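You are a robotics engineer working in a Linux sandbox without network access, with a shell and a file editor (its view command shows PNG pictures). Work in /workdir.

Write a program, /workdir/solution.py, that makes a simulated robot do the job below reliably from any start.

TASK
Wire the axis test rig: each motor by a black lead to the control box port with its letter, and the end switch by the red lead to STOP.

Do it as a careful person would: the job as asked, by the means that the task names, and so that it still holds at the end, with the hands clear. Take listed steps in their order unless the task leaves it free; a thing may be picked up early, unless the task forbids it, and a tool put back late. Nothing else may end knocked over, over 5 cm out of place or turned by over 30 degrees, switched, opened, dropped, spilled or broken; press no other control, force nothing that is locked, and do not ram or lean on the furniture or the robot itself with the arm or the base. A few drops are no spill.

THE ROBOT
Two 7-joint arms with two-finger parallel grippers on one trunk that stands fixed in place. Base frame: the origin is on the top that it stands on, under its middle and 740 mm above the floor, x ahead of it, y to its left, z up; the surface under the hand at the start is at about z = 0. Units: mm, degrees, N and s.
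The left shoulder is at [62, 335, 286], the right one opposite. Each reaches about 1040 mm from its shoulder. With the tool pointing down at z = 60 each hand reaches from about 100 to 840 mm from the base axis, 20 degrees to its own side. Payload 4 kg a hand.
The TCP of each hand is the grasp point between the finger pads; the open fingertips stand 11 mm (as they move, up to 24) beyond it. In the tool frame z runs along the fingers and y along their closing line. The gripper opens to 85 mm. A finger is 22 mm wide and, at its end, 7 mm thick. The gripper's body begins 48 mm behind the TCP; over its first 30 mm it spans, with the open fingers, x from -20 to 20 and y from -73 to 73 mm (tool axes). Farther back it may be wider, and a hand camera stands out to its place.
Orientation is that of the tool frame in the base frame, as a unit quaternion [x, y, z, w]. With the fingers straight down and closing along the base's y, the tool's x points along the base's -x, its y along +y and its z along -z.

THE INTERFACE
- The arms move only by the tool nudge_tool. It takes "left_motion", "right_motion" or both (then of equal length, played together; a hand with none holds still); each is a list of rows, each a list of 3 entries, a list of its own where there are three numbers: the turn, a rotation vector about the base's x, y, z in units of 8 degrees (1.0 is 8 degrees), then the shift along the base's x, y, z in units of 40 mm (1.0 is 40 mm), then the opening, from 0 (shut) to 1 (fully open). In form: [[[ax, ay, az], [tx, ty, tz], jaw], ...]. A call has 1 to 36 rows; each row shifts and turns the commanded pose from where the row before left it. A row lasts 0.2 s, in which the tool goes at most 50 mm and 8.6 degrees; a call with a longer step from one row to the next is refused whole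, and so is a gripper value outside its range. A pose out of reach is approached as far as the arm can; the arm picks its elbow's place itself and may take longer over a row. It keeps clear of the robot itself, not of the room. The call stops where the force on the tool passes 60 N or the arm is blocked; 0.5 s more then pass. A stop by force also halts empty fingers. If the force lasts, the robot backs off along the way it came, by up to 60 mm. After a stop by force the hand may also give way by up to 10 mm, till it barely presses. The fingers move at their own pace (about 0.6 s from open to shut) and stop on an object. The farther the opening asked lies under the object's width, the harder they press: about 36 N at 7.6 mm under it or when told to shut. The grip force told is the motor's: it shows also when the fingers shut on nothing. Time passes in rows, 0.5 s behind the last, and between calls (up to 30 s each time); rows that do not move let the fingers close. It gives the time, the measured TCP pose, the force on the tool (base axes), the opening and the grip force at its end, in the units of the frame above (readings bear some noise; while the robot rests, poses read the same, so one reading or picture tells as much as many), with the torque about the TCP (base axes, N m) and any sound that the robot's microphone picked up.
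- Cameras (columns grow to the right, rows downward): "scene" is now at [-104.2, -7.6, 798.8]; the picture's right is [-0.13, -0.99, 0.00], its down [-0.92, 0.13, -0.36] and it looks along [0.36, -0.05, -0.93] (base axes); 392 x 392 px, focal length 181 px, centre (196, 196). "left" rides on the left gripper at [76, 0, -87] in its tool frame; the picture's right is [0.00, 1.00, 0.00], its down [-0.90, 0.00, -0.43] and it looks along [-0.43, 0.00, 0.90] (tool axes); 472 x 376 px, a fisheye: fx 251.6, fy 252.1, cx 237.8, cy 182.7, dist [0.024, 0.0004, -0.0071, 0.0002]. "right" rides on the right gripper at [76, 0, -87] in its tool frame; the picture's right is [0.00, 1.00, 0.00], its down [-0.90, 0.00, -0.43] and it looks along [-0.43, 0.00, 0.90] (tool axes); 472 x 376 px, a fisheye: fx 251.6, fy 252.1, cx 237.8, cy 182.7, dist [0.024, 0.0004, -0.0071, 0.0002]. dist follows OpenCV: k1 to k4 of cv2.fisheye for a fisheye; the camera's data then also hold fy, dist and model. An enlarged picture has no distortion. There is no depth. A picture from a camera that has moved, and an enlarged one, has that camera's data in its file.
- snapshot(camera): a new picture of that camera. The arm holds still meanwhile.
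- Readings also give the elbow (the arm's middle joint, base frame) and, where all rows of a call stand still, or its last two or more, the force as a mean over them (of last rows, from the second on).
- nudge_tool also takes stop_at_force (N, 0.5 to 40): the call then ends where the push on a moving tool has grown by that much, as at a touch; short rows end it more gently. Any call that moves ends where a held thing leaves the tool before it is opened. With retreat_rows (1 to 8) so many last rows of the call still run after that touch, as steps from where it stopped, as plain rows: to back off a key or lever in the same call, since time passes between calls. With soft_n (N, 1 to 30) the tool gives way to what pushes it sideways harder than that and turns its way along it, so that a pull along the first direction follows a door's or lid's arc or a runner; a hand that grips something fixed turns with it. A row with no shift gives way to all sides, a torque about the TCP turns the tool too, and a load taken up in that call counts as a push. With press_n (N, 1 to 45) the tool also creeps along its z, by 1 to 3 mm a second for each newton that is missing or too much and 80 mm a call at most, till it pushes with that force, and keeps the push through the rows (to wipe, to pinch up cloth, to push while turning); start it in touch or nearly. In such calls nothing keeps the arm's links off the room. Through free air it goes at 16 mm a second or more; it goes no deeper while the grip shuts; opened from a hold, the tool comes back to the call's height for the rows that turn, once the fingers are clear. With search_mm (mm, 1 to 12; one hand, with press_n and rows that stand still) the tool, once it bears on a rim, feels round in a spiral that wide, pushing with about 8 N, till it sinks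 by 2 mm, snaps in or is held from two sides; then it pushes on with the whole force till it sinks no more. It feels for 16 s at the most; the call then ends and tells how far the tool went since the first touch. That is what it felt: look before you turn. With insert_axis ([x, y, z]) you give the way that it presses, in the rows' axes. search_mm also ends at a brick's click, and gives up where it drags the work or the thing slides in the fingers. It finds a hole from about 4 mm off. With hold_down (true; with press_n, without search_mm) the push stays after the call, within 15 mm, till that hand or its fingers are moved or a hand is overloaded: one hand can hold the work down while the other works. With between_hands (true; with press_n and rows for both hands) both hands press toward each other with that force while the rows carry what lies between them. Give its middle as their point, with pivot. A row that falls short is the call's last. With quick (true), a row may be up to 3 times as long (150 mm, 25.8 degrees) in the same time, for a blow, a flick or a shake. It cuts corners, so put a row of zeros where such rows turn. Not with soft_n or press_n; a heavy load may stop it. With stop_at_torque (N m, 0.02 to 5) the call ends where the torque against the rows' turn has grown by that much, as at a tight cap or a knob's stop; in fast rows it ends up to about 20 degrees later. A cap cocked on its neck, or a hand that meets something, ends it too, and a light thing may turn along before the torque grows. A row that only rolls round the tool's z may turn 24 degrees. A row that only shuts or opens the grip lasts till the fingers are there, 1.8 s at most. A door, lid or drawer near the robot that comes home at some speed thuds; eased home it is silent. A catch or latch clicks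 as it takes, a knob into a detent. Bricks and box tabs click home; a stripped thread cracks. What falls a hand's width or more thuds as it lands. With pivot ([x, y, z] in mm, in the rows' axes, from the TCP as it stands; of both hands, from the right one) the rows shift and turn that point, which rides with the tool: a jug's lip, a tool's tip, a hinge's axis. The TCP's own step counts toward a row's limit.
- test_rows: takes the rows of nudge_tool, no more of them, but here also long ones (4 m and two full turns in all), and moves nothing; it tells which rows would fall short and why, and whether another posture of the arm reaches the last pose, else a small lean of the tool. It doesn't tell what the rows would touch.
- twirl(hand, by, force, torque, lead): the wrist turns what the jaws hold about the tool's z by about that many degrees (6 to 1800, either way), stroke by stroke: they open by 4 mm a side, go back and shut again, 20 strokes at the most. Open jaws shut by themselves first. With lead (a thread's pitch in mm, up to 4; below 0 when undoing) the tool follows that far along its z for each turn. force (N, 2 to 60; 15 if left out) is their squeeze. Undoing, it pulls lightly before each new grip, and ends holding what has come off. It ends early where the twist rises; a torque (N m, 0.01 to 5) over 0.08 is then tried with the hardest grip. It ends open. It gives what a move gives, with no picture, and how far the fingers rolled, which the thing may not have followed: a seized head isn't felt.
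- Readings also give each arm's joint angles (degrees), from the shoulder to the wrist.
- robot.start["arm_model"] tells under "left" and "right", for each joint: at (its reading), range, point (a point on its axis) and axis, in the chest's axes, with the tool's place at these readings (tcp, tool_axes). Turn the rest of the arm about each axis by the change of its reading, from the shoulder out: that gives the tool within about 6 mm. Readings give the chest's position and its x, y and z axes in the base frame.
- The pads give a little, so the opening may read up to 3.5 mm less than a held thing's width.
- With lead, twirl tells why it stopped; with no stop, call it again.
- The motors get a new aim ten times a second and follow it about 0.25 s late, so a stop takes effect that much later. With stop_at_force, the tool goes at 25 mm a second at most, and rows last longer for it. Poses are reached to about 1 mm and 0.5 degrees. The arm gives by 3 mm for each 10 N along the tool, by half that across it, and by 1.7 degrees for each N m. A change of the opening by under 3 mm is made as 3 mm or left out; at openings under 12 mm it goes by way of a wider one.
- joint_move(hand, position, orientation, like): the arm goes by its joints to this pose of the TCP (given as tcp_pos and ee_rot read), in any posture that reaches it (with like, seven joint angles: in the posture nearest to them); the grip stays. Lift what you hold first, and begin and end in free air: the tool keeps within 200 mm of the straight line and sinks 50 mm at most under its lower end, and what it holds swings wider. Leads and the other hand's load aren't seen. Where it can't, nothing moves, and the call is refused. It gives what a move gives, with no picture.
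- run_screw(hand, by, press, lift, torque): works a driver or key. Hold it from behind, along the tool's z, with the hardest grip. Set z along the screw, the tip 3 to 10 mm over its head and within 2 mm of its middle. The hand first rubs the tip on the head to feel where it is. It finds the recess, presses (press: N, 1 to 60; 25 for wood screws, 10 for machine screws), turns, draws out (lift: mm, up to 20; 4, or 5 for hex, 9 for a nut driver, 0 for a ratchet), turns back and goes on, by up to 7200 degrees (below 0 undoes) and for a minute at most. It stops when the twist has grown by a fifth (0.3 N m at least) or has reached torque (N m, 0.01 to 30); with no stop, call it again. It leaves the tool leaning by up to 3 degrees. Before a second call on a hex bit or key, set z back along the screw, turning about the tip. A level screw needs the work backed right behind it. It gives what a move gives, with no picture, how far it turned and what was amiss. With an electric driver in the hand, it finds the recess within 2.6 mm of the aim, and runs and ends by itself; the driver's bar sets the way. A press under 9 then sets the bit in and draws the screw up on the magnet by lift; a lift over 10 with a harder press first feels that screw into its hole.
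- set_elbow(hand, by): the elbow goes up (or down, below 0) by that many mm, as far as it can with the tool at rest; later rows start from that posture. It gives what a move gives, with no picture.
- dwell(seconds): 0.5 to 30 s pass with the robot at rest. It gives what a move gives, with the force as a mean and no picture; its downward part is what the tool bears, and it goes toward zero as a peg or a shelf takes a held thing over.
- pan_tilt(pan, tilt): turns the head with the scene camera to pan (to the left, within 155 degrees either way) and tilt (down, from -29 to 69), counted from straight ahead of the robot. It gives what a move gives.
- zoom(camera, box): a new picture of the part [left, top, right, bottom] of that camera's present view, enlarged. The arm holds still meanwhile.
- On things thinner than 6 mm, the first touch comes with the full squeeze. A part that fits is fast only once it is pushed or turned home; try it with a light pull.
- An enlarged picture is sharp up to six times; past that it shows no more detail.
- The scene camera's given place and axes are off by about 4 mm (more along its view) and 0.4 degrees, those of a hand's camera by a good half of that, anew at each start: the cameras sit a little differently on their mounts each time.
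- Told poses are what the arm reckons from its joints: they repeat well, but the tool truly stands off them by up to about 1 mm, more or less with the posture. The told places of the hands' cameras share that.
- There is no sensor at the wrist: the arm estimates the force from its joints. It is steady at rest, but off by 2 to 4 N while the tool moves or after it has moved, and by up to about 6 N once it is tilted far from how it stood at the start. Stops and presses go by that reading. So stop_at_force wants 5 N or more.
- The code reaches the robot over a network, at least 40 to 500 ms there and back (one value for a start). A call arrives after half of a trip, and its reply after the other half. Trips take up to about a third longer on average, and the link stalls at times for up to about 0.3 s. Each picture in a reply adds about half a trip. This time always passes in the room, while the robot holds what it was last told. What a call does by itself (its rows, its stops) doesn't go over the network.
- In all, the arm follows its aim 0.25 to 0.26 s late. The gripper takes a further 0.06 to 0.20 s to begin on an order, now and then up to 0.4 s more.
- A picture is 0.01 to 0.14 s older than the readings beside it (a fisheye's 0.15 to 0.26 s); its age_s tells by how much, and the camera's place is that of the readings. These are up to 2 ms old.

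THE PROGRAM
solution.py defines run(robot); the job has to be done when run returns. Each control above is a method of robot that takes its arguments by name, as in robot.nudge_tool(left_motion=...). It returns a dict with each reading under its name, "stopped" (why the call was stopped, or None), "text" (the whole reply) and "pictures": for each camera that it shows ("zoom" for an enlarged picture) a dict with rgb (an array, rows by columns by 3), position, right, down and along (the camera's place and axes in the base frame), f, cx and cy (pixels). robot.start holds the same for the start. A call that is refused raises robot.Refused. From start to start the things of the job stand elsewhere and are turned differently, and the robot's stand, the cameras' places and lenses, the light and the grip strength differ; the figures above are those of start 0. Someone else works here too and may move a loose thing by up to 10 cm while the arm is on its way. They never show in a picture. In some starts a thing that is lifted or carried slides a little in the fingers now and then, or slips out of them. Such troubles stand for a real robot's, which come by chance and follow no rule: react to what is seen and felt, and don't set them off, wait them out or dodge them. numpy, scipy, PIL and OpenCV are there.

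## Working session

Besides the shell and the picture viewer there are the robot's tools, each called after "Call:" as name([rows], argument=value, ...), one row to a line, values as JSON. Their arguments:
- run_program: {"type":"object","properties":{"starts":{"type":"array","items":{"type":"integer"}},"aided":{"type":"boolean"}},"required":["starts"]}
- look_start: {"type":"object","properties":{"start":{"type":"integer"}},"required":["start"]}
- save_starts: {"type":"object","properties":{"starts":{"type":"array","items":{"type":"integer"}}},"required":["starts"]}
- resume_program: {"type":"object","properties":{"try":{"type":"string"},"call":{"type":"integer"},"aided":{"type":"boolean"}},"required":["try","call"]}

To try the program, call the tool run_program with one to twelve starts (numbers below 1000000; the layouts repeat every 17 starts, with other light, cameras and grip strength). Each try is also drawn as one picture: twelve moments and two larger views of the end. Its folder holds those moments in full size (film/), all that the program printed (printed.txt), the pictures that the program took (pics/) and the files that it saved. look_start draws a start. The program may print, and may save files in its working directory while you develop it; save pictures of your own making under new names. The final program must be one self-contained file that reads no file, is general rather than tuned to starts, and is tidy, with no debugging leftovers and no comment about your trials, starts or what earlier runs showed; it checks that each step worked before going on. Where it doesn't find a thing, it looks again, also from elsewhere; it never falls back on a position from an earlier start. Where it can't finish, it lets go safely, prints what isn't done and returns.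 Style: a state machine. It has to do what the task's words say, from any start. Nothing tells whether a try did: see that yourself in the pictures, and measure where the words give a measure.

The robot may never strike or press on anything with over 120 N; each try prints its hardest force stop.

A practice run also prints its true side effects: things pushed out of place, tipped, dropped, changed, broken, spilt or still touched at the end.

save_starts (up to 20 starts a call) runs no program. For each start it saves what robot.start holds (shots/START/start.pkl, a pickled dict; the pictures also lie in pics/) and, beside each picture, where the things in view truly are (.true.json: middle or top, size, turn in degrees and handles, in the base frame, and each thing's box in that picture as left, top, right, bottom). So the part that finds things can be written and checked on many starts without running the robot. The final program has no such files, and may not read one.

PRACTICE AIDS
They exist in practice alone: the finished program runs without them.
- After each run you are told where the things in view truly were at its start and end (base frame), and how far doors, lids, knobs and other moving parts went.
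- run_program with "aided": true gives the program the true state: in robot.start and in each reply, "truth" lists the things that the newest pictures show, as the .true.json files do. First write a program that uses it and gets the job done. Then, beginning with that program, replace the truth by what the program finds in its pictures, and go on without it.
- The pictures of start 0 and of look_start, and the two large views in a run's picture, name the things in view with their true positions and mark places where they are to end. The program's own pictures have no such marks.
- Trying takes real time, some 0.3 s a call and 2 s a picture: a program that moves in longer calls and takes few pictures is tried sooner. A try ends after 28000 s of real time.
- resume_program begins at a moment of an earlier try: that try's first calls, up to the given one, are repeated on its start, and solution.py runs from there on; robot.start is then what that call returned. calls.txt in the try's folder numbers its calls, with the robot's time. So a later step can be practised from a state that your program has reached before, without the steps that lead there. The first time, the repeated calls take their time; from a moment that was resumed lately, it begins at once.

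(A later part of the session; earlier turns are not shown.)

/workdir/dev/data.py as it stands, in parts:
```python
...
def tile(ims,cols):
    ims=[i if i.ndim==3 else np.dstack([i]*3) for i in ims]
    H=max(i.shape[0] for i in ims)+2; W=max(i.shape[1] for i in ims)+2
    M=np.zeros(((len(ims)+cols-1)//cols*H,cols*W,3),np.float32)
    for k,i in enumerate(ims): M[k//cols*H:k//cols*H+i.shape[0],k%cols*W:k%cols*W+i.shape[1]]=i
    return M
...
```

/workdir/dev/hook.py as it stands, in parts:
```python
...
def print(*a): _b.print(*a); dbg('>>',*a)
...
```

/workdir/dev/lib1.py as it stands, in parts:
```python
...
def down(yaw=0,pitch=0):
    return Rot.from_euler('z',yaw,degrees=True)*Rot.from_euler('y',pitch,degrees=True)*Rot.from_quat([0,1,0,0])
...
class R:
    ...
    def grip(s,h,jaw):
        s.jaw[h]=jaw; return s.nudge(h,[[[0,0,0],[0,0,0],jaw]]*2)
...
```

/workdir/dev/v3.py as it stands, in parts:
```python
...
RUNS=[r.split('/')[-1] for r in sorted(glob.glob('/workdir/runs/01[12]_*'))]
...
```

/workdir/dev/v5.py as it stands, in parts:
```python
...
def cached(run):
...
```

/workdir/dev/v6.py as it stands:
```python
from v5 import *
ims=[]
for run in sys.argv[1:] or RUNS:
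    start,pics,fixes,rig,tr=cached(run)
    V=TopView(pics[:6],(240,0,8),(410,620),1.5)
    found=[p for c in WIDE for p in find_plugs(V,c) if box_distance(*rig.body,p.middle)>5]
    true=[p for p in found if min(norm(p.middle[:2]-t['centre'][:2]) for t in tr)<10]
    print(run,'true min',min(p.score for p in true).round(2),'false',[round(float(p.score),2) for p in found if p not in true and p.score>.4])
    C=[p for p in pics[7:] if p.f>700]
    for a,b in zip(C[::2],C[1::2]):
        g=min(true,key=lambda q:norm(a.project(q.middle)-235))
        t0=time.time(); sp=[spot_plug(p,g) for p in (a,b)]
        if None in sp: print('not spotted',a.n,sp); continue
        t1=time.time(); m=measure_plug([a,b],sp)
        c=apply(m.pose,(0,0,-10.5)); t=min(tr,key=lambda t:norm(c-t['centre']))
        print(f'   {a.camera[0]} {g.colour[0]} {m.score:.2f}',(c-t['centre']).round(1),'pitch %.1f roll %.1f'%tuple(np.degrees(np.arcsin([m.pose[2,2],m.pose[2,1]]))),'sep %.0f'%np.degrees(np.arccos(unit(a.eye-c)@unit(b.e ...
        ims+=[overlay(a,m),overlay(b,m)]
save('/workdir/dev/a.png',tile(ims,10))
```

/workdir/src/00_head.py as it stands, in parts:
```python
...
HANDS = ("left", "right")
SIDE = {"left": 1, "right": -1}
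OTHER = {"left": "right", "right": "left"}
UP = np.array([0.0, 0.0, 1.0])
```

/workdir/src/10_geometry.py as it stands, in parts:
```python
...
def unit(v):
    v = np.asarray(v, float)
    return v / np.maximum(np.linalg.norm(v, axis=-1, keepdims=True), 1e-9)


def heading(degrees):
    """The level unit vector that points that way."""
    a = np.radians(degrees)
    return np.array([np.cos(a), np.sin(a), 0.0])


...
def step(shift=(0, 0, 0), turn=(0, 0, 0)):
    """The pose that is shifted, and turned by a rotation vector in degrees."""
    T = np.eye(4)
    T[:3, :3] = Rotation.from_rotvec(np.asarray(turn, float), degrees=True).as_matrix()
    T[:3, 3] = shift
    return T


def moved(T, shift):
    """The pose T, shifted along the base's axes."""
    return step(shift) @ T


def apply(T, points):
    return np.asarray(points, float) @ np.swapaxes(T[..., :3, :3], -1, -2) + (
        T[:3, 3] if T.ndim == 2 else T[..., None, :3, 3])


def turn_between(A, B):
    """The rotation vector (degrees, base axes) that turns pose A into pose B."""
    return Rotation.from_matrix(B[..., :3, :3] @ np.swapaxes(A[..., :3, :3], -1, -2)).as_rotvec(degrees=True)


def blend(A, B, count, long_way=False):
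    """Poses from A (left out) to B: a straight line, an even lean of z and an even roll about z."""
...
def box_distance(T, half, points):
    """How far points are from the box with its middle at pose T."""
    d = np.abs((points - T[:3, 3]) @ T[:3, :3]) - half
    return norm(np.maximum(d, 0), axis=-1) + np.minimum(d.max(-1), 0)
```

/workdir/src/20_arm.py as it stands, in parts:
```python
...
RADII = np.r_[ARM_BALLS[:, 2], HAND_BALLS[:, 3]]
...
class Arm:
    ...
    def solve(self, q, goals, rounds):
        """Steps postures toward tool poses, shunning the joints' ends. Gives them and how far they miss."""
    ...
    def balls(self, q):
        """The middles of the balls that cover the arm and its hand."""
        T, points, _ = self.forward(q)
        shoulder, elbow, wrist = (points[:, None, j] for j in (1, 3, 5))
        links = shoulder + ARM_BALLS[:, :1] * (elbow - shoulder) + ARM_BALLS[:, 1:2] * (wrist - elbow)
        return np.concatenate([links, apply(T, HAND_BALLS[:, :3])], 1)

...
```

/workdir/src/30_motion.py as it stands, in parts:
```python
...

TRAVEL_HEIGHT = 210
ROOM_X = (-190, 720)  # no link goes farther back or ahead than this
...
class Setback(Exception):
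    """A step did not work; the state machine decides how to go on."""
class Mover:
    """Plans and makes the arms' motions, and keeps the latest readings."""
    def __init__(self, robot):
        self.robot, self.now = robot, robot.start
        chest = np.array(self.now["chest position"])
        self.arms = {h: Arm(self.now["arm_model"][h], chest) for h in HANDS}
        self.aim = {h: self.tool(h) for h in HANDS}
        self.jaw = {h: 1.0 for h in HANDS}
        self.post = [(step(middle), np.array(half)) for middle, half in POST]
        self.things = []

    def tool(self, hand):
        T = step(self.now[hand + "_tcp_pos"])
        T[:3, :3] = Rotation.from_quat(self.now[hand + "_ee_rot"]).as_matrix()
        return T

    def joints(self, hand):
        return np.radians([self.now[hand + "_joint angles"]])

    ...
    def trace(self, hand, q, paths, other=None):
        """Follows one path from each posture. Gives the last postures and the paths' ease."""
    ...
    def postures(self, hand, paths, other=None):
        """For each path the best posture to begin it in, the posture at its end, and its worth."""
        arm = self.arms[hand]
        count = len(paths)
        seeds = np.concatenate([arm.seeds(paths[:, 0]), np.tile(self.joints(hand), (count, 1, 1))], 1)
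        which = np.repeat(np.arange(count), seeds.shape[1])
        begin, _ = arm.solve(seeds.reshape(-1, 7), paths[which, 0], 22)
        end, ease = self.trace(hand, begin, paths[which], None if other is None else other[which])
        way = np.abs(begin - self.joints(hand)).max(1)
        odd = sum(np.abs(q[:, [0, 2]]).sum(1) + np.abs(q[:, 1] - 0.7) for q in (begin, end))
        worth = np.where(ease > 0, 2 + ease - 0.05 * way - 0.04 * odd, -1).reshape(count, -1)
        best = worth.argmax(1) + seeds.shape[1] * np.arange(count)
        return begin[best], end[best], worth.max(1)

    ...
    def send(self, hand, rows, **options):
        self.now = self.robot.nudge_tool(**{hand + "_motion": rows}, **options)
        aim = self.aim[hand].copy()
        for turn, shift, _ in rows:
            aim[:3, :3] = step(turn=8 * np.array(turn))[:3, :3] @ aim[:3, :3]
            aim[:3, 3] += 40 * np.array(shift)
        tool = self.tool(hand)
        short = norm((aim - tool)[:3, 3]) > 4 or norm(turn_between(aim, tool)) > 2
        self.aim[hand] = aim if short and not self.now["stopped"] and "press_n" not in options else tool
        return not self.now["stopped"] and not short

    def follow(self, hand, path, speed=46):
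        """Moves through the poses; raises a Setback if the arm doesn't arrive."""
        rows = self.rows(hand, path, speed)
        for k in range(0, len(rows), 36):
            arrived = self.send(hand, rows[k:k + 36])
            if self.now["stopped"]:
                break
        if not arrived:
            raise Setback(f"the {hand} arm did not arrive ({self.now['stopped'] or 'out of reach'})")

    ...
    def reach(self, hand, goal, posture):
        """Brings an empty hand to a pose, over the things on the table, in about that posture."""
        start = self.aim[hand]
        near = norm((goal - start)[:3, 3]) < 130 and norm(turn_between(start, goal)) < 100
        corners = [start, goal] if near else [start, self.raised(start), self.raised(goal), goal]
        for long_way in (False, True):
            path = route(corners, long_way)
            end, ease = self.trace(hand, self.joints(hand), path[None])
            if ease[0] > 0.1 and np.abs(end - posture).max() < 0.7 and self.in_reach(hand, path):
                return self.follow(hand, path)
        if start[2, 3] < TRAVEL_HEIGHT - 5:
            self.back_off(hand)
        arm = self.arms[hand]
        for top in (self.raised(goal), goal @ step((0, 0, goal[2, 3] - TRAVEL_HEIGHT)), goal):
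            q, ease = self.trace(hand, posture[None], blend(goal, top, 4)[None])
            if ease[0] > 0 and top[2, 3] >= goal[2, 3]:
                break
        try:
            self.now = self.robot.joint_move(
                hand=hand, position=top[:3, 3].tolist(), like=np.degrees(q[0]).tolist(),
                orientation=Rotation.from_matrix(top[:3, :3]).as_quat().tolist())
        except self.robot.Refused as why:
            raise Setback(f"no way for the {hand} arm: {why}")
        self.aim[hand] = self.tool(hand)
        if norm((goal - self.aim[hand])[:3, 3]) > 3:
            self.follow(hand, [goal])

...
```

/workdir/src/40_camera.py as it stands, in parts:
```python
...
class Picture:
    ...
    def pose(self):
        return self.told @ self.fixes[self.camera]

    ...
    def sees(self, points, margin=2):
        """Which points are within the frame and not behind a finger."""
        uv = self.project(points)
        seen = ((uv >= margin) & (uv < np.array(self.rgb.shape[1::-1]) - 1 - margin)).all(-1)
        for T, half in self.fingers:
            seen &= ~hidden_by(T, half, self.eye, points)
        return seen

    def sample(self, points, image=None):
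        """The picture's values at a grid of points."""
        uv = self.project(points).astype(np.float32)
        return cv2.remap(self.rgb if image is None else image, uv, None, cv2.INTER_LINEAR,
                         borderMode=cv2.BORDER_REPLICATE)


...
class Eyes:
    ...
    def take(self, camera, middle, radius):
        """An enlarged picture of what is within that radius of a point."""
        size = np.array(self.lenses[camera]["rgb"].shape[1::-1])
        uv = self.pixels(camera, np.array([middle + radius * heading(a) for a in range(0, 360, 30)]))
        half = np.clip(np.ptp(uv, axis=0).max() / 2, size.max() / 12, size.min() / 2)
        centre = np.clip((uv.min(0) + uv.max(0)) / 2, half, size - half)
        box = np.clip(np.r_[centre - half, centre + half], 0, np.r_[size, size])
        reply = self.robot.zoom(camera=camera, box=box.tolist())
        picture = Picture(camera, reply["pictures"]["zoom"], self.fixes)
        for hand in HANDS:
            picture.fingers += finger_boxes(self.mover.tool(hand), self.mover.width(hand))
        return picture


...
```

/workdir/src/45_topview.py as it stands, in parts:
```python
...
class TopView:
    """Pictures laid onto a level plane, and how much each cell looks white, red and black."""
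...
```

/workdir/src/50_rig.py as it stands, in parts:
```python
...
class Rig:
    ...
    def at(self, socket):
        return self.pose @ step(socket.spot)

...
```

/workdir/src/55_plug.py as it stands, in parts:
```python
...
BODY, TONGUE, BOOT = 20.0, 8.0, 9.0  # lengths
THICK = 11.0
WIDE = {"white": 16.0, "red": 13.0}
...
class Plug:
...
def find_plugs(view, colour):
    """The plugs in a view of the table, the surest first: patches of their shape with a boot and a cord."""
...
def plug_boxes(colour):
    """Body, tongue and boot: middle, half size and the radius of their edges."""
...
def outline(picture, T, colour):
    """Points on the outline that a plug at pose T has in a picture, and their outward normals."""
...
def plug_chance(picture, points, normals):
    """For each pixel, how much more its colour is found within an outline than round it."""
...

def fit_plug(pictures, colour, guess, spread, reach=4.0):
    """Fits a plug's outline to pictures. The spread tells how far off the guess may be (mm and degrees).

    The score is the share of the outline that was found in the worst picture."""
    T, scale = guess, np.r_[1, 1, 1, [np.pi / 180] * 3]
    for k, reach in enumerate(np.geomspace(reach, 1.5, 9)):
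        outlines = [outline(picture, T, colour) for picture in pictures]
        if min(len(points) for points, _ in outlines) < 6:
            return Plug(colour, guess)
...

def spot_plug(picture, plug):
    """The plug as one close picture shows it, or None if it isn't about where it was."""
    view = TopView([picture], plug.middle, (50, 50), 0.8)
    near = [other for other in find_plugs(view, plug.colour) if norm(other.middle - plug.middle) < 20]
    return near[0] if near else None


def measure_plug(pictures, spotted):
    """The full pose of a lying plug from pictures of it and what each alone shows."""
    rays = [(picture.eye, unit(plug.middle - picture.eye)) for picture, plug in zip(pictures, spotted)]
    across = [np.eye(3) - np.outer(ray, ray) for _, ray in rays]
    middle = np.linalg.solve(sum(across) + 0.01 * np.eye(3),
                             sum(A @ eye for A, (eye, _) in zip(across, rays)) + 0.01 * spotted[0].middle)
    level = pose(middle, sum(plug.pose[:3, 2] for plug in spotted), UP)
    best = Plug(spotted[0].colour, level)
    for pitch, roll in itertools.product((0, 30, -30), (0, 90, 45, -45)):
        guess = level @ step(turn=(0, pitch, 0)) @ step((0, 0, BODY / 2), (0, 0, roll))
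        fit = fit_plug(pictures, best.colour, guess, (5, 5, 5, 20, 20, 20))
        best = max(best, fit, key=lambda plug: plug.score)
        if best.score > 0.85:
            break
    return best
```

View /workdir/dev/a.png

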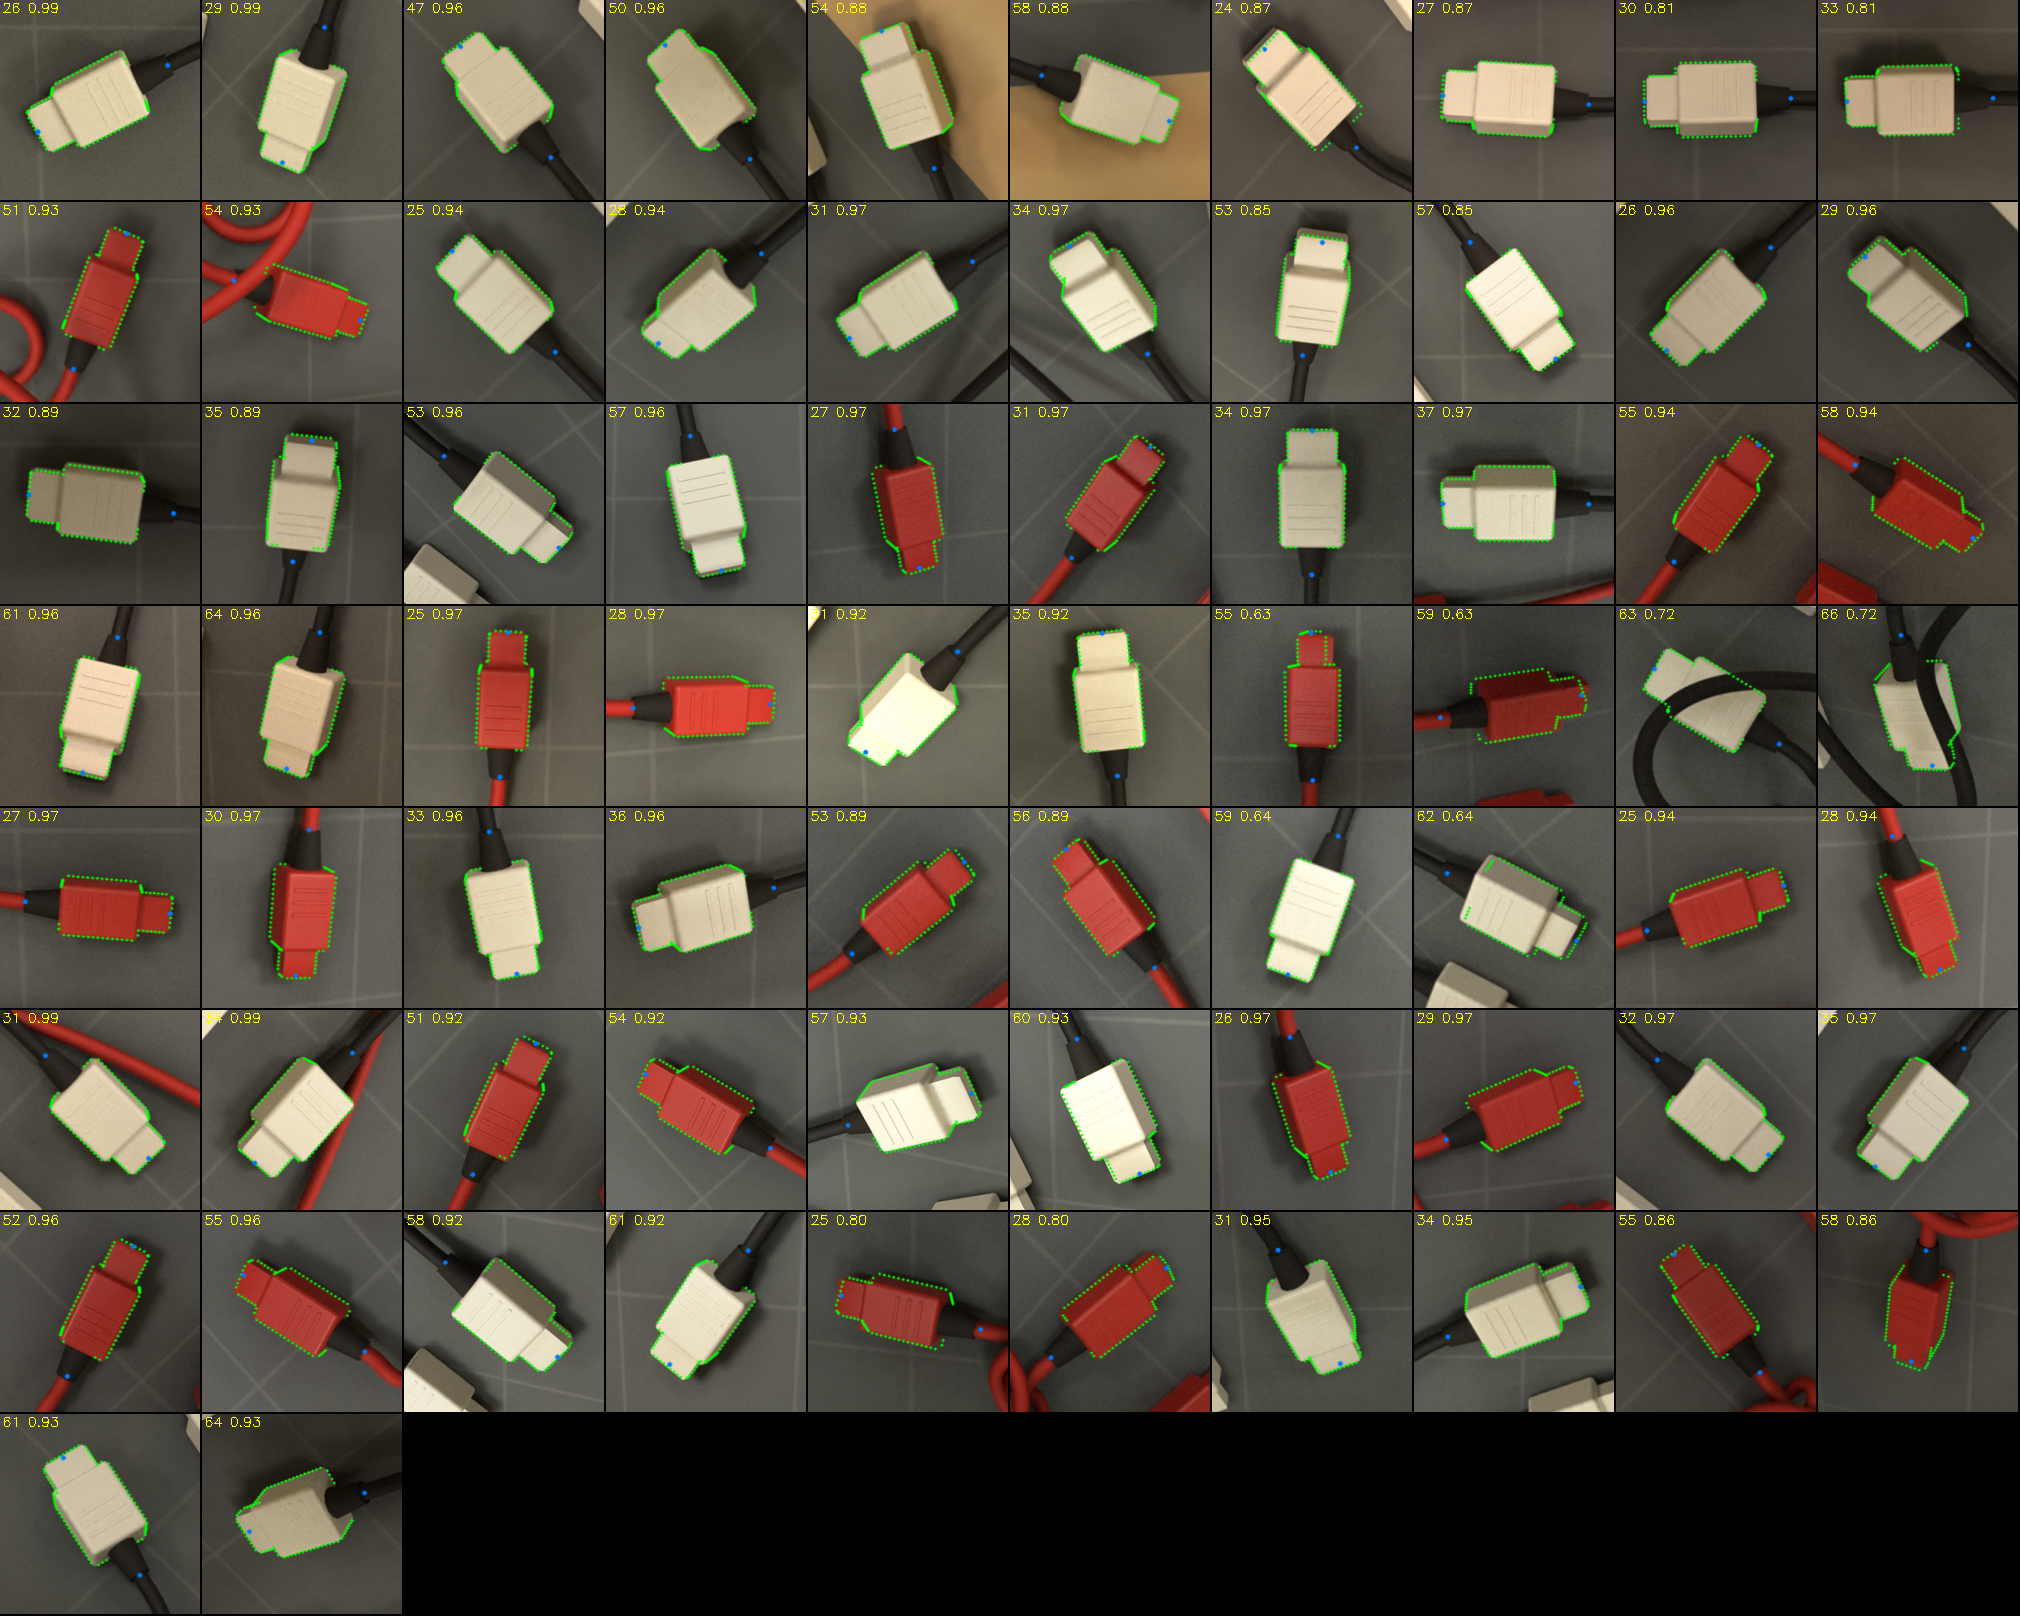

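```bash
cd /workdir; python - <<'E'
s=open('src/55_plug.py').read()
a=s.index('def fit_plug('); b=s.index('def spot_plug(')
s=s[:a]+'''def edge_gaps(picture, chance, points, normals, reach):
    """How far out from each outline point the plug's colour ends, and whether it ends clearly."""
    offsets = np.linspace(-reach, reach, 41)
    spots = points[:, None] + offsets[:, None] * normals[:, None]
    total = np.cumsum((picture.sample(spots, chance) - 0.5) * picture.sees(spots), axis=1)
    return offsets[total.argmax(1)] + reach / 40, np.minimum(total.max(1), total.max(1) - total[:, -1]) > 1.5


def fit_plug(pictures, colour, guess, spread, reach=4.0):
    """Fits a plug's outline to pictures; the spread tells how far off the guess may be (mm and degrees).

    The pose holds for the first picture: each other one may be a little out of place, and any may show
    the outline a little swollen. The score is the share of the outline found in the worst picture."""
    count = len(pictures)
    stiff = np.r_[spread, 0.01, 0.01, 0.01, 0.2, [0.6, 0.6, 0.6, 0.2] * (count - 1)] ** -2.0
    state = np.zeros(6 + 4 * count)
    for k, reach in enumerate(np.geomspace(reach, 1.5, 9)):
        T = guess @ step(state[:3], state[3:6])
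        slips = state[6:].reshape(count, 4)
        outlines = [outline(picture, moved(T, slip[:3]), colour) for picture, slip in zip(pictures, slips)]
        if min(len(points) for points, _ in outlines) < 6:
            return Plug(colour, guess)
        if k % 3 == 0:
            chances = [plug_chance(picture, *line) for picture, line in zip(pictures, outlines)]
        rows, gaps, shares = [], [], []
        for j, (points, normals) in enumerate(outlines):
            gap, clear = edge_gaps(pictures[j], chances[j], points, normals, reach)
            gap -= slips[j, 3]
            row = np.zeros((len(gap), len(state)))
            row[:, :6] = np.c_[normals @ guess[:3, :3],
                               np.radians(np.cross(points - T[:3, 3], normals)) @ guess[:3, :3]]
            row[:, 6 + 4 * j:10 + 4 * j] = np.c_[normals, np.ones(len(gap))]
            rows.append(row[clear])
            gaps.append(gap[clear])
            shares.append(np.mean(clear & (np.abs(gap) < 0.6)))
        rows, gaps = np.concatenate(rows), np.concatenate(gaps)
        change = np.zeros(len(state))
        for _ in range(4):
            weighted = rows.T / (1 + ((rows @ change - gaps) / (reach / 4)) ** 2)
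            change = np.linalg.solve(weighted @ rows + np.diag(stiff), weighted @ gaps - stiff * state)
        state += change
    return Plug(colour, guess @ step(state[:3], state[3:6]), min(shares))


def set_down(plug, eye):
    """Moves a plug that nearly touches the table along the line of sight until it does."""
    lowest = min(apply(plug.pose, middle)[2] - np.abs(plug.pose[2, :3]) @ (half - radius) - radius
                 for middle, half, radius in plug_boxes(plug.colour)[:2])
    sight = plug.middle - eye
    return Plug(plug.colour, moved(plug.pose, -sight / sight[2] * lowest * (lowest < 4)), plug.score)


'''+s[b:]
s=s.replace('''            break
    return best
''','''            break
    return set_down(best, pictures[0].eye)
''')
open('src/55_plug.py','w').write(s)
E
cd dev; python v6.py | grep -v true | cut -c1-70 | paste - -
```

```text
   l w 0.99 [-0.1  1.4 -0.4] pitch 0.7 roll 0.0 sep 30 t 0.2 0.2	   r w 0.96 [ 0.7 -0.7 -0.3] pitch 0.8 roll -0.5 sep 25 t 0.3 0.2
   r w 0.86 [ 0.6 -0.8 -0.3] pitch 0.8 roll -0.7 sep 41 t 0.2 0.2	   l w 0.87 [ 0.2  0.6 -0.4] pitch 0.2 roll 0.4 sep 29 t 0.2 0.2
   l w 1.00 [-2.   1.1  4.4] pitch -0.8 roll -0.8 sep 36 t 0.2 0.2	   r r 0.93 [-0.4  1.1 -0.1] pitch -1.8 roll 1.7 sep 36 t 0.2 0.2
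   l w 0.94 [-1.8 -0.5 -0.5] pitch 0.0 roll -0.3 sep 36 t 0.3 0.2	   l w 0.99 [-1.7 -0.1 -0.3] pitch 1.1 roll -0.5 sep 36 t 0.2 0.2
   r w 0.92 [ 0.1  0.1 -0.4] pitch -0.2 roll -0.5 sep 28 t 0.2 0.2	   l w 0.97 [-1.   0.8 -0.2] pitch 1.8 roll 0.2 sep 36 t 0.3 0.2
   l w 0.96 [-0.9  1.4 -0.3] pitch 0.7 roll -0.9 sep 36 t 0.3 0.2	   r w 0.96 [-1.   0.8 -0.3] pitch 0.6 roll 0.6 sep 49 t 0.2 0.2
   l r 0.97 [-0.2 -1.1 -0.3] pitch -0.5 roll 0.9 sep 42 t 0.2 0.2	   l w 0.97 [-0.3 -0.9 -0.3] pitch 0.5 roll -1.0 sep 37 t 0.2 0.2
   r r 0.96 [-0.8 -0.3 -0.4] pitch 0.1 roll 0.6 sep 37 t 0.2 0.2	   r w 0.96 [-0.3 -0.1 -0.5] pitch -0.1 roll 0.0 sep 40 t 0.2 0.2
   l r 0.99 [-1.5 -0.1 -0.3] pitch 0.5 roll 1.0 sep 35 t 0.2 0.2	   l w 0.95 [-1.5 -0.2 -0.4] pitch 0.3 roll 0.5 sep 44 t 0.2 0.2
   r r 0.98 [-0.1  1.  -0.4] pitch 0.4 roll -0.4 sep 37 t 0.2 0.2	   r w 0.76 [-0.7 -0.7 -0.4] pitch 0.5 roll -0.4 sep 35 t 0.2 2.1
   l r 0.97 [ 0.3 -2.3 -0.4] pitch -0.3 roll 0.1 sep 37 t 0.2 0.2	   l w 0.95 [ 1.3 -2.6 -0.4] pitch 0.4 roll -0.0 sep 37 t 0.2 0.2
   r r 0.97 [ 0.4 -1.  -0.3] pitch 1.0 roll -1.0 sep 37 t 0.2 0.2	   r w 0.92 [ 2.  -0.5 -0.1] pitch -0.1 roll 3.1 sep 38 t 0.2 0.2
   l r 0.96 [-1.6  0.  -0.3] pitch 0.6 roll 1.6 sep 38 t 0.2 0.2	   l w 0.99 [-1.   0.2 -0.4] pitch 0.3 roll -0.4 sep 37 t 0.2 0.2
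   r r 0.97 [-2.2  0.4 -0.4] pitch -0.2 roll 0.9 sep 36 t 0.2 0.2	   r w 0.96 [-1.1  1.4 -0.3] pitch 0.4 roll 1.0 sep 34 t 0.2 0.2
   l r 0.99 [ 1.6  0.2 -0.2] pitch -1.2 roll 0.9 sep 34 t 0.2 0.2	   l w 0.97 [ 2.2 -0.  -0.4] pitch 0.7 roll 0.2 sep 36 t 0.2 0.2
   r r 0.97 [-0.6  0.6 -0.2] pitch -1.0 roll 1.1 sep 36 t 0.2 0.2	   r w 0.93 [ 0.1  1.  -0.4] pitch 0.1 roll 1.1 sep 34 t 0.2 0.2
   l r 0.98 [-2.4  0.8 -0.2] pitch 1.0 roll -1.8 sep 41 t 0.2 0.2	   l w 0.95 [-1.9  1.  -0.4] pitch 0.4 roll 0.2 sep 47 t 0.2 0.2
   r r 0.96 [-0.1  0.9 -0.1] pitch -1.0 roll -2.0 sep 34 t 0.2 0.2	   r w 0.92 [-0.1  0.6 -0.2] pitch -1.2 roll -0.6 sep 34 t 0.2 0.2
```

```bash
cd /workdir; sed -i 's/lowest \* (lowest < 4)/lowest * (lowest < 6)/' src/55_plug.py
python - <<'E'
s=open('src/30_motion.py').read()
s=s.replace('''        self.things = []

''','''        self.things = []
        self.still = True

''')
s=s.replace('''        self.now = self.robot.nudge_tool(**{hand + "_motion": rows}, **options)
''','''        self.now, self.still = self.robot.nudge_tool(**{hand + "_motion": rows}, **options), False
''')
s=s.replace('''            raise Setback(f"no way for the {hand} arm: {why}")
        self.aim[hand] = self.tool(hand)
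''','''            raise Setback(f"no way for the {hand} arm: {why}")
        self.aim[hand], self.still = self.tool(hand), False
''')
s=s.replace('''    def follow(self, hand, path, speed=46):''','''    def rest(self):
        """Lets the arms come fully to rest."""
        if not self.still:
            self.now, self.still = self.robot.dwell(seconds=0.5), True

    def follow(self, hand, path, speed=46):''')
s=s.replace("TRAVEL_HEIGHT = 210","TRAVEL_HEIGHT = 240")
open('src/30_motion.py','w').write(s)
s=open('src/40_camera.py').read()
s=s.replace('''        size = np.array(self.lenses[camera]["rgb"].shape[1::-1])
''','''        self.mover.rest()
        size = np.array(self.lenses[camera]["rgb"].shape[1::-1])
''')
open('src/40_camera.py','w').write(s)
E
cat > src/60_plan.py <<'E'

# ---------------------------------------------------------------- planning
# A lying plug is picked up by its front, from above, by the giver. The taker then grips its rear
# from behind, so that it can push the plug straight down. A plug's grip frame is its own frame,
# rolled so that y lies along the fingers' closing line.

FINGERTIP = 23.5  # beyond the TCP, at the openings used for plugs
TAKEN = step((0, 0, -32))  # the taker's tool in the grip frame
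BACKED = step((0, 0, -60))  # from there to where the taker begins
HOVER = 30.0  # a plug's front face over its socket, before it goes in
HIGH = 410.0  # a lead that is held by one plug at this height hangs clear of everything
TOUCH = 300.0  # and at this height its other plug is about to touch the table
TETHER = 240.0  # how far a plug may be carried from the seated one at its cord's other end


@dataclass
class Grip:
    """A plug in a hand."""
    hand: str
    colour: str
    frame: np.ndarray  # the grip frame in the tool frame
    roll: float  # 0 if the fingers press on the narrow sides, 90 if on the wide ones
    resting: np.ndarray  # a tool pose in which the plug would rest on the table

    @property
    def plug(self):
        return self.frame @ step(turn=(0, 0, self.roll))

    @property
    def width(self):
        return THICK if self.roll else WIDE[self.colour]


def lying_grip(hand, plug, tool):
    """The grip that a hand at that pose would have on a lying plug."""
    level = pose(plug.pose[:3, 3], plug.pose[:3, 2], -tool[:3, 2])
    return Grip(hand, plug.colour, inv(tool) @ level, 90 * (abs(plug.pose[:3, 1] @ level[:3, 0]) > 0.707), tool)


def grasps(plug, by_front, floor=1.3):
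    """Tool poses for picking a plug up, and how good each is.

    Only a grasp by the front leaves room for the other hand; the others serve to lay the plug elsewhere."""
    level = pose(plug.pose[:3, 3], plug.pose[:3, 2], UP)
    contact, ahead = (-3, 8) if by_front else (-BODY / 2, 0)
    shapes = (itertools.product((0,), (0, -9, 9), (0, -8, 8)) if by_front else
              itertools.product((0, 180), (0, -15, 15, -30, 30), (0, -14, 14)))
    tips = [[x, y, FINGERTIP] for x in (-10, 10) for y in (-18, 18)]
    poses, worth = [], []
    for flip, pitch, roll in shapes:
        T = (level @ pose((0, 0, contact), (-1, 0, 0), (0, 0, 1)) @ step(turn=(roll, pitch, 0))
             @ step(turn=(0, 0, flip)) @ step((ahead, 0, -19.5)))
        short = max(0, floor - apply(T, tips)[:, 2].min())
        poses.append(T @ step((0, 0, -short)))
        worth.append(-abs(pitch) / 30 - abs(roll) / 15 - short / 20)
    return np.array(poses), np.array(worth)


def pick_path(grasp, anchor):
    """Down to a grasp and up again: high with a free lead, a little with one that is plugged in."""
    over = grasp @ step((0, 0, -70))
    return [over, grasp, over, moved(over, UP * (HIGH - over[2, 3] if anchor is None else 10))]


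def meeting_poses(giver, anchor):
    """Grip frames at which a plug can change hands: it points aslant down, toward the giver's side."""
    if anchor is None:
        spots = [(x, y, HIGH) for x in (280, 400, 520) for y in (-160, 0, 160)]
    else:
        spots = [anchor * [1, 1, 0] + away * heading(a) + height * UP
                 for away, height in ((70, 240), (140, 210)) for a in range(0, 360, 45)]
    return np.array([pose(spot, heading(SIDE[giver] * yaw) - UP * np.tan(np.radians(dip)), UP)
                     for spot in spots for yaw in range(0, 181, 30) for dip in (35, 55)])


def sketch(corners, counts, long_way=False):
    """A path through poses in a fixed number of steps."""
    return np.concatenate([corners[0][None]] + [
        blend(A, B, count, long_way and norm(turn_between(A, B)) > 60)
        for A, B, count in zip(corners, corners[1:], counts)])


def cord_worth(paths, frame, anchor):
    """Below 0 where the cord would wind round a finger, and far below where it would be pulled."""
    if anchor is None:
        return np.zeros(len(paths))
    toward = anchor - apply(paths @ frame, [[0, 0, -BODY - BOOT]])[..., 0, :]
    span = norm(toward, axis=-1)
    local = (toward[..., None, :] @ paths[..., :3, :3])[..., 0, :]
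    winding = np.abs(np.degrees(np.arctan2(local[..., 1], 25 - local[..., 0])))
    taut = span.max(1) > np.maximum(TETHER, span[:, 0] + 5)
    return -np.maximum(winding.max(1) - 60, 0) / 100 - 9 * taut


def carry_corners(start, hover, anchor, drop):
    """The taker's way to a socket. With a free lead it first lays the hanging plug down at the drop."""
    if anchor is None:
        over = moved(hover, drop + 25 * hover[:3, 0] + TOUCH * UP - hover[:3, 3])
        return [start, moved(over, UP * (HIGH - TOUCH)), over, hover]
    rise = np.sqrt(max(0, (TETHER - 25) ** 2 - norm((hover[:3, 3] - anchor)[:2]) ** 2)) + anchor[2]
    return [start, moved(hover, UP * np.clip(rise - hover[2, 3], 25, 110)), hover]


def hover_poses(socket, plug):
    """The two tool poses that hold a plug, given in the tool frame, over a socket."""
    return np.array([socket @ pose(HOVER * UP, -UP, (way, 0, 0)) @ inv(plug) for way in (1, -1)])


class Planner:
    """Chooses grasps and handovers for a plug that is to go into a socket."""

    def __init__(self, mover, socket, anchor, drop):
        self.mover, self.socket, self.anchor, self.drop = mover, socket, anchor, drop
        self.known = {}

    def branches(self, hand, T):
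        """The really different postures in which an arm can stand at a pose."""
        arm = self.mover.arms[hand]
        seeds = np.concatenate([self.mover.joints(hand), arm.seeds(T[None])[0]])
        q, miss = arm.solve(seeds, np.tile(T, (len(seeds), 1, 1)), 25)
        ease = self.mover.ease(hand, q, miss, self.mover.balls(OTHER[hand]))
        kept = []
        for k in np.argsort(oddness(q) - ease):
            if ease[k] > 0 and all(np.abs(q[k] - other).max() > 1 for other in kept):
                kept.append(q[k])
        return kept[:3]

    def best_of(self, hand, trials):
        """Traces sets of paths, one to each meeting pose. Gives for each pose the best worth and trial,
        and the posture at the path's end."""
        results = []
        for q, paths, bonus in trials:
            end, ease = self.mover.trace(hand, np.tile(q, (len(paths), 1)), paths)
            results.append(np.c_[np.where(ease > 0, ease + bonus - oddness(end), -99), end])
        if not results:
            return -99, 0, np.zeros((1, 7))
        results = np.array(results)
        which = results[..., 0].argmax(0)
        best = results[which, np.arange(len(which))]
        return best[:, 0], which, best[:, 1:]

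    def takings(self, taker, roll):
        """For each meeting pose: how well the taker gets from there to the socket, and its posture there."""
        if (taker, roll) not in self.known:
            starts = meeting_poses(OTHER[taker], self.anchor) @ TAKEN
            trials = []
            for hover in hover_poses(self.socket, inv(TAKEN) @ step(turn=(0, 0, roll))):
                ways = np.array([sketch(carry_corners(T, hover, self.anchor, self.drop), (9, 2, 3)) for T in starts])
                paths = np.concatenate([moved(hover, -HOVER * UP)[None, None].repeat(len(ways), 0), ways[:, ::-1],
                                        (starts @ BACKED)[:, None]], 1)
                bonus = cord_worth(ways, inv(TAKEN), self.anchor)
                trials += [(q, paths, bonus) for q in self.branches(taker, paths[0, 0])]
            worth, _, q = self.best_of(taker, trials)
            self.known[taker, roll] = worth, q
        return self.known[taker, roll]

    def meetings(self, grip, postures, corners):
        """For each meeting pose: the worth of a handover there when the giver comes by way of these poses,
        the giver's posture to begin in, and the taker's."""
        giver, taker = grip.hand, OTHER[grip.hand]
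        goals = meeting_poses(giver, self.anchor) @ inv(grip.frame)
        lead_in = sketch(corners, (1, 1, 4))[:-1]
        trials = []
        for long_way in (False, True)[:1 + (self.anchor is None)]:
            ways = np.array([sketch([corners[-1], T], (11,), long_way) for T in goals])
            paths = np.concatenate([np.tile(lead_in, (len(ways), 1, 1, 1)), ways], 1)
            trials += [(q, paths, cord_worth(ways, grip.frame, self.anchor) - 0.2 * long_way) for q in postures]
        giving, which, q = self.best_of(giver, trials)
        taking, taker_q = self.takings(taker, grip.roll)
        apart = norm(self.mover.arms[giver].balls(q)[:, :, None] - self.mover.arms[taker].balls(taker_q)[:, None],
                     axis=-1) - RADII - RADII[:, None]
        over_things = np.max([box_distance(T, half + [0, 0, 500], goals[:, :3, 3]) < 20
                              for T, half in self.mover.things], axis=0)
        worth = np.where(apart.min((1, 2)) > 25, giving + taking - 0.4 * over_things, -99)
        return np.broadcast_arrays(worth, which)[0], np.broadcast_arrays(worth, which)[1], taker_q, goals

    def picks(self, hand, plug, by_front, floor):
        """The ways for a hand to pick a plug up, the best first: worth, grasp and posture to begin in."""
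        poses, bonus = grasps(plug, by_front, floor)
        paths = np.array([sketch(pick_path(T, self.anchor), (1, 1, 4)) for T in poses])
        begin, _, worth = self.mover.postures(hand, paths)
        order = [k for k in np.argsort(-worth - bonus) if worth[k] > 0]
        if not by_front:
            return [(worth[k] + bonus[k], poses[k], begin[k]) for k in order]
        found = []
        for k in order[:2]:
            postures = self.branches(hand, paths[k, 0])
            total, which, _, _ = self.meetings(lying_grip(hand, plug, poses[k]), postures,
                                               pick_path(poses[k], self.anchor))
            if total.max() > -5:
                found.append((total.max() + bonus[k], poses[k], postures[which[total.argmax()] % len(postures)]))
                break
        return found
E
python - <<'E'
s=open('/workdir/src/20_arm.py').read()
s+='''

def oddness(q):
    """How far postures are from the plain elbow-up one, as a small cost."""
    return 0.08 * (np.abs(q[:, [0, 2]]).sum(1) + np.abs(q[:, 1] - 0.7))
'''
open('/workdir/src/20_arm.py','w').write(s)
s=open('/workdir/src/30_motion.py').read()
s=s.replace('''        odd = sum(np.abs(q[:, [0, 2]]).sum(1) + np.abs(q[:, 1] - 0.7) for q in (begin, end))
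        worth = np.where(ease > 0, 2 + ease - 0.05 * way - 0.04 * odd, -1).reshape(count, -1)''','''        worth = np.where(ease > 0, 2 + ease - 0.05 * way - (oddness(begin) + oddness(end)) / 2, -1)
        worth = worth.reshape(count, -1)''')
open('/workdir/src/30_motion.py','w').write(s)
E
cat > dev/p1.py <<'E'
from v5 import *
class FR: pass
def mover_at(start,pic,rig):
    r=FR(); r.start=start; m=Mover(r); m.now=dict(pic.m.now); m.aim={h:m.tool(h) for h in HANDS}; m.things=[rig.body]; return m
if __name__=='__main__':
  for run in sys.argv[1:] or RUNS:
    start,pics,fixes,rig,tr=cached(run)
    m=mover_at(start,pics[0],rig)
    V=TopView(pics[:6],(240,0,8),(410,620),1.5)
    found=[p for c in WIDE for p in find_plugs(V,c) if box_distance(*rig.body,p.middle)>5]
    true=[p for p in found if min(norm(p.middle[:2]-t['centre'][:2]) for t in tr)<10]
    port=rig.at(rig.ports[2]); drop=(port[:3,3]+190*port[:3,1])*[1,1,0]
    if drop[0]<200: drop=(port[:3,3]+190*unit(0.2*port[:3,1]+port[:3,0]))*[1,1,0]
    P=Planner(m,port,None,drop); print(run,'drop',drop)
    for p in true:
        t0=time.time(); p.pose[2,3]=5.5
        a=[P.picks(h,p,True,1.3) for h in HANDS]; b=[P.picks(h,p,False,1.3) for h in HANDS]
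        print('  ',p.colour[0],p.middle[:2].round(),round(np.degrees(np.arctan2(p.pose[1,2],p.pose[0,2]))),[round(float(x[0][0]),2) if x else None for x in a],[len(x) for x in b],round(time.time()-t0,1))
E
cd dev; python p1.py 011_start0 011_start1 012_start2 012_start7 012_start9
```

```text
011_start0 drop [209.68  32.94   0.  ]
   w [ -48. -282.] -110 [None, None] [6, 0] 0.2
   w [  36. -204.] -80 [None, None] [7, 1] 0.2
   w [  74. -210.] -90 [None, None] [10, 1] 0.2
   w [ -11. -296.] -110 [None, None] [2, 0] 0.1
   w [324. 206.] -150 [0.43, 0.27] [20, 14] 2.2
   w [342. 170.] -150 [0.67, 0.27] [23, 16] 1.1
   r [ 126. -184.] -110 [0.16, None] [15, 5] 0.6
   r [ 166. -192.] -130 [0.39, None] [13, 5] 0.6
011_start1 drop [185.4  343.47   0.  ]
   w [-50.  94.] -90 [None, None] [1, 3] 0.2
   w [37. 85.] -90 [None, None] [2, 3] 0.2
   w [76. 80.] -90 [None, -0.19] [5, 5] 0.8
   w [-8. 94.] -80 [None, None] [1, 1] 0.2
   w [385. 476.] -170 [None, None] [18, 0] 1.5
   w [378. 516.] -170 [None, None] [18, 0] 1.3
   r [116.   7.] -110 [None, -0.62] [10, 8] 1.8
   r [154.  -6.] -110 [None, 0.26] [12, 14] 1.7
012_start2 drop [328.18  80.03   0.  ]
   w [ -47. -251.] -60 [None, None] [3, 0] 0.1
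   w [294. 158.] 140 [0.09, 0.48] [12, 16] 1.7
   w [ -11. -236.] -60 [None, None] [5, 1] 0.1
   w [270. 127.] 130 [0.09, 0.65] [12, 20] 1.0
   w [  37. -162.] -70 [0.35, None] [5, 3] 0.5
   w [  76. -154.] -70 [0.8, None] [5, 1] 0.5
   r [ 182. -224.] -90 [None, None] [4, 1] 0.2
   r [ 142. -222.] -90 [-0.01, None] [10, 4] 0.6
012_start7 drop [438.01  54.74   0.  ]
   w [  78. -162.] -40 [0.54, None] [4, 1] 0.9
   w [  55. -194.] -30 [0.65, None] [11, 1] 0.5
   w [481. 330.] 90 [0.93, None] [22, 4] 0.9
   w [440. 328.] 90 [0.93, None] [30, 4] 0.9
   w [548. 218.] 110 [0.92, None] [20, 4] 0.6
   w [512. 199.] 120 [0.92, None] [20, 6] 0.7
   r [340. 280.] 100 [0.49, -0.66] [22, 10] 1.4
   r [302. 268.] 110 [0.13, -0.33] [14, 8] 1.1
012_start9 drop [148.8  -17.11   0.  ]
   w [ -44. -268.] -80 [None, None] [4, 1] 0.2
   w [  76. -221.] -100 [None, None] [10, 4] 0.2
   w [  36. -210.] -100 [-0.66, None] [9, 3] 0.9
   w [  -5. -262.] -80 [None, None] [2, 0] 0.1
   w [226. 121.] -150 [0.29, 0.65] [20, 16] 1.6
   w [210. 157.] -150 [-0.3, 0.65] [16, 15] 1.2
   r [ 158. -260.] -90 [-0.41, None] [11, 2] 0.6
   r [ 118. -254.] -90 [None, None] [8, 1] 0.2
```

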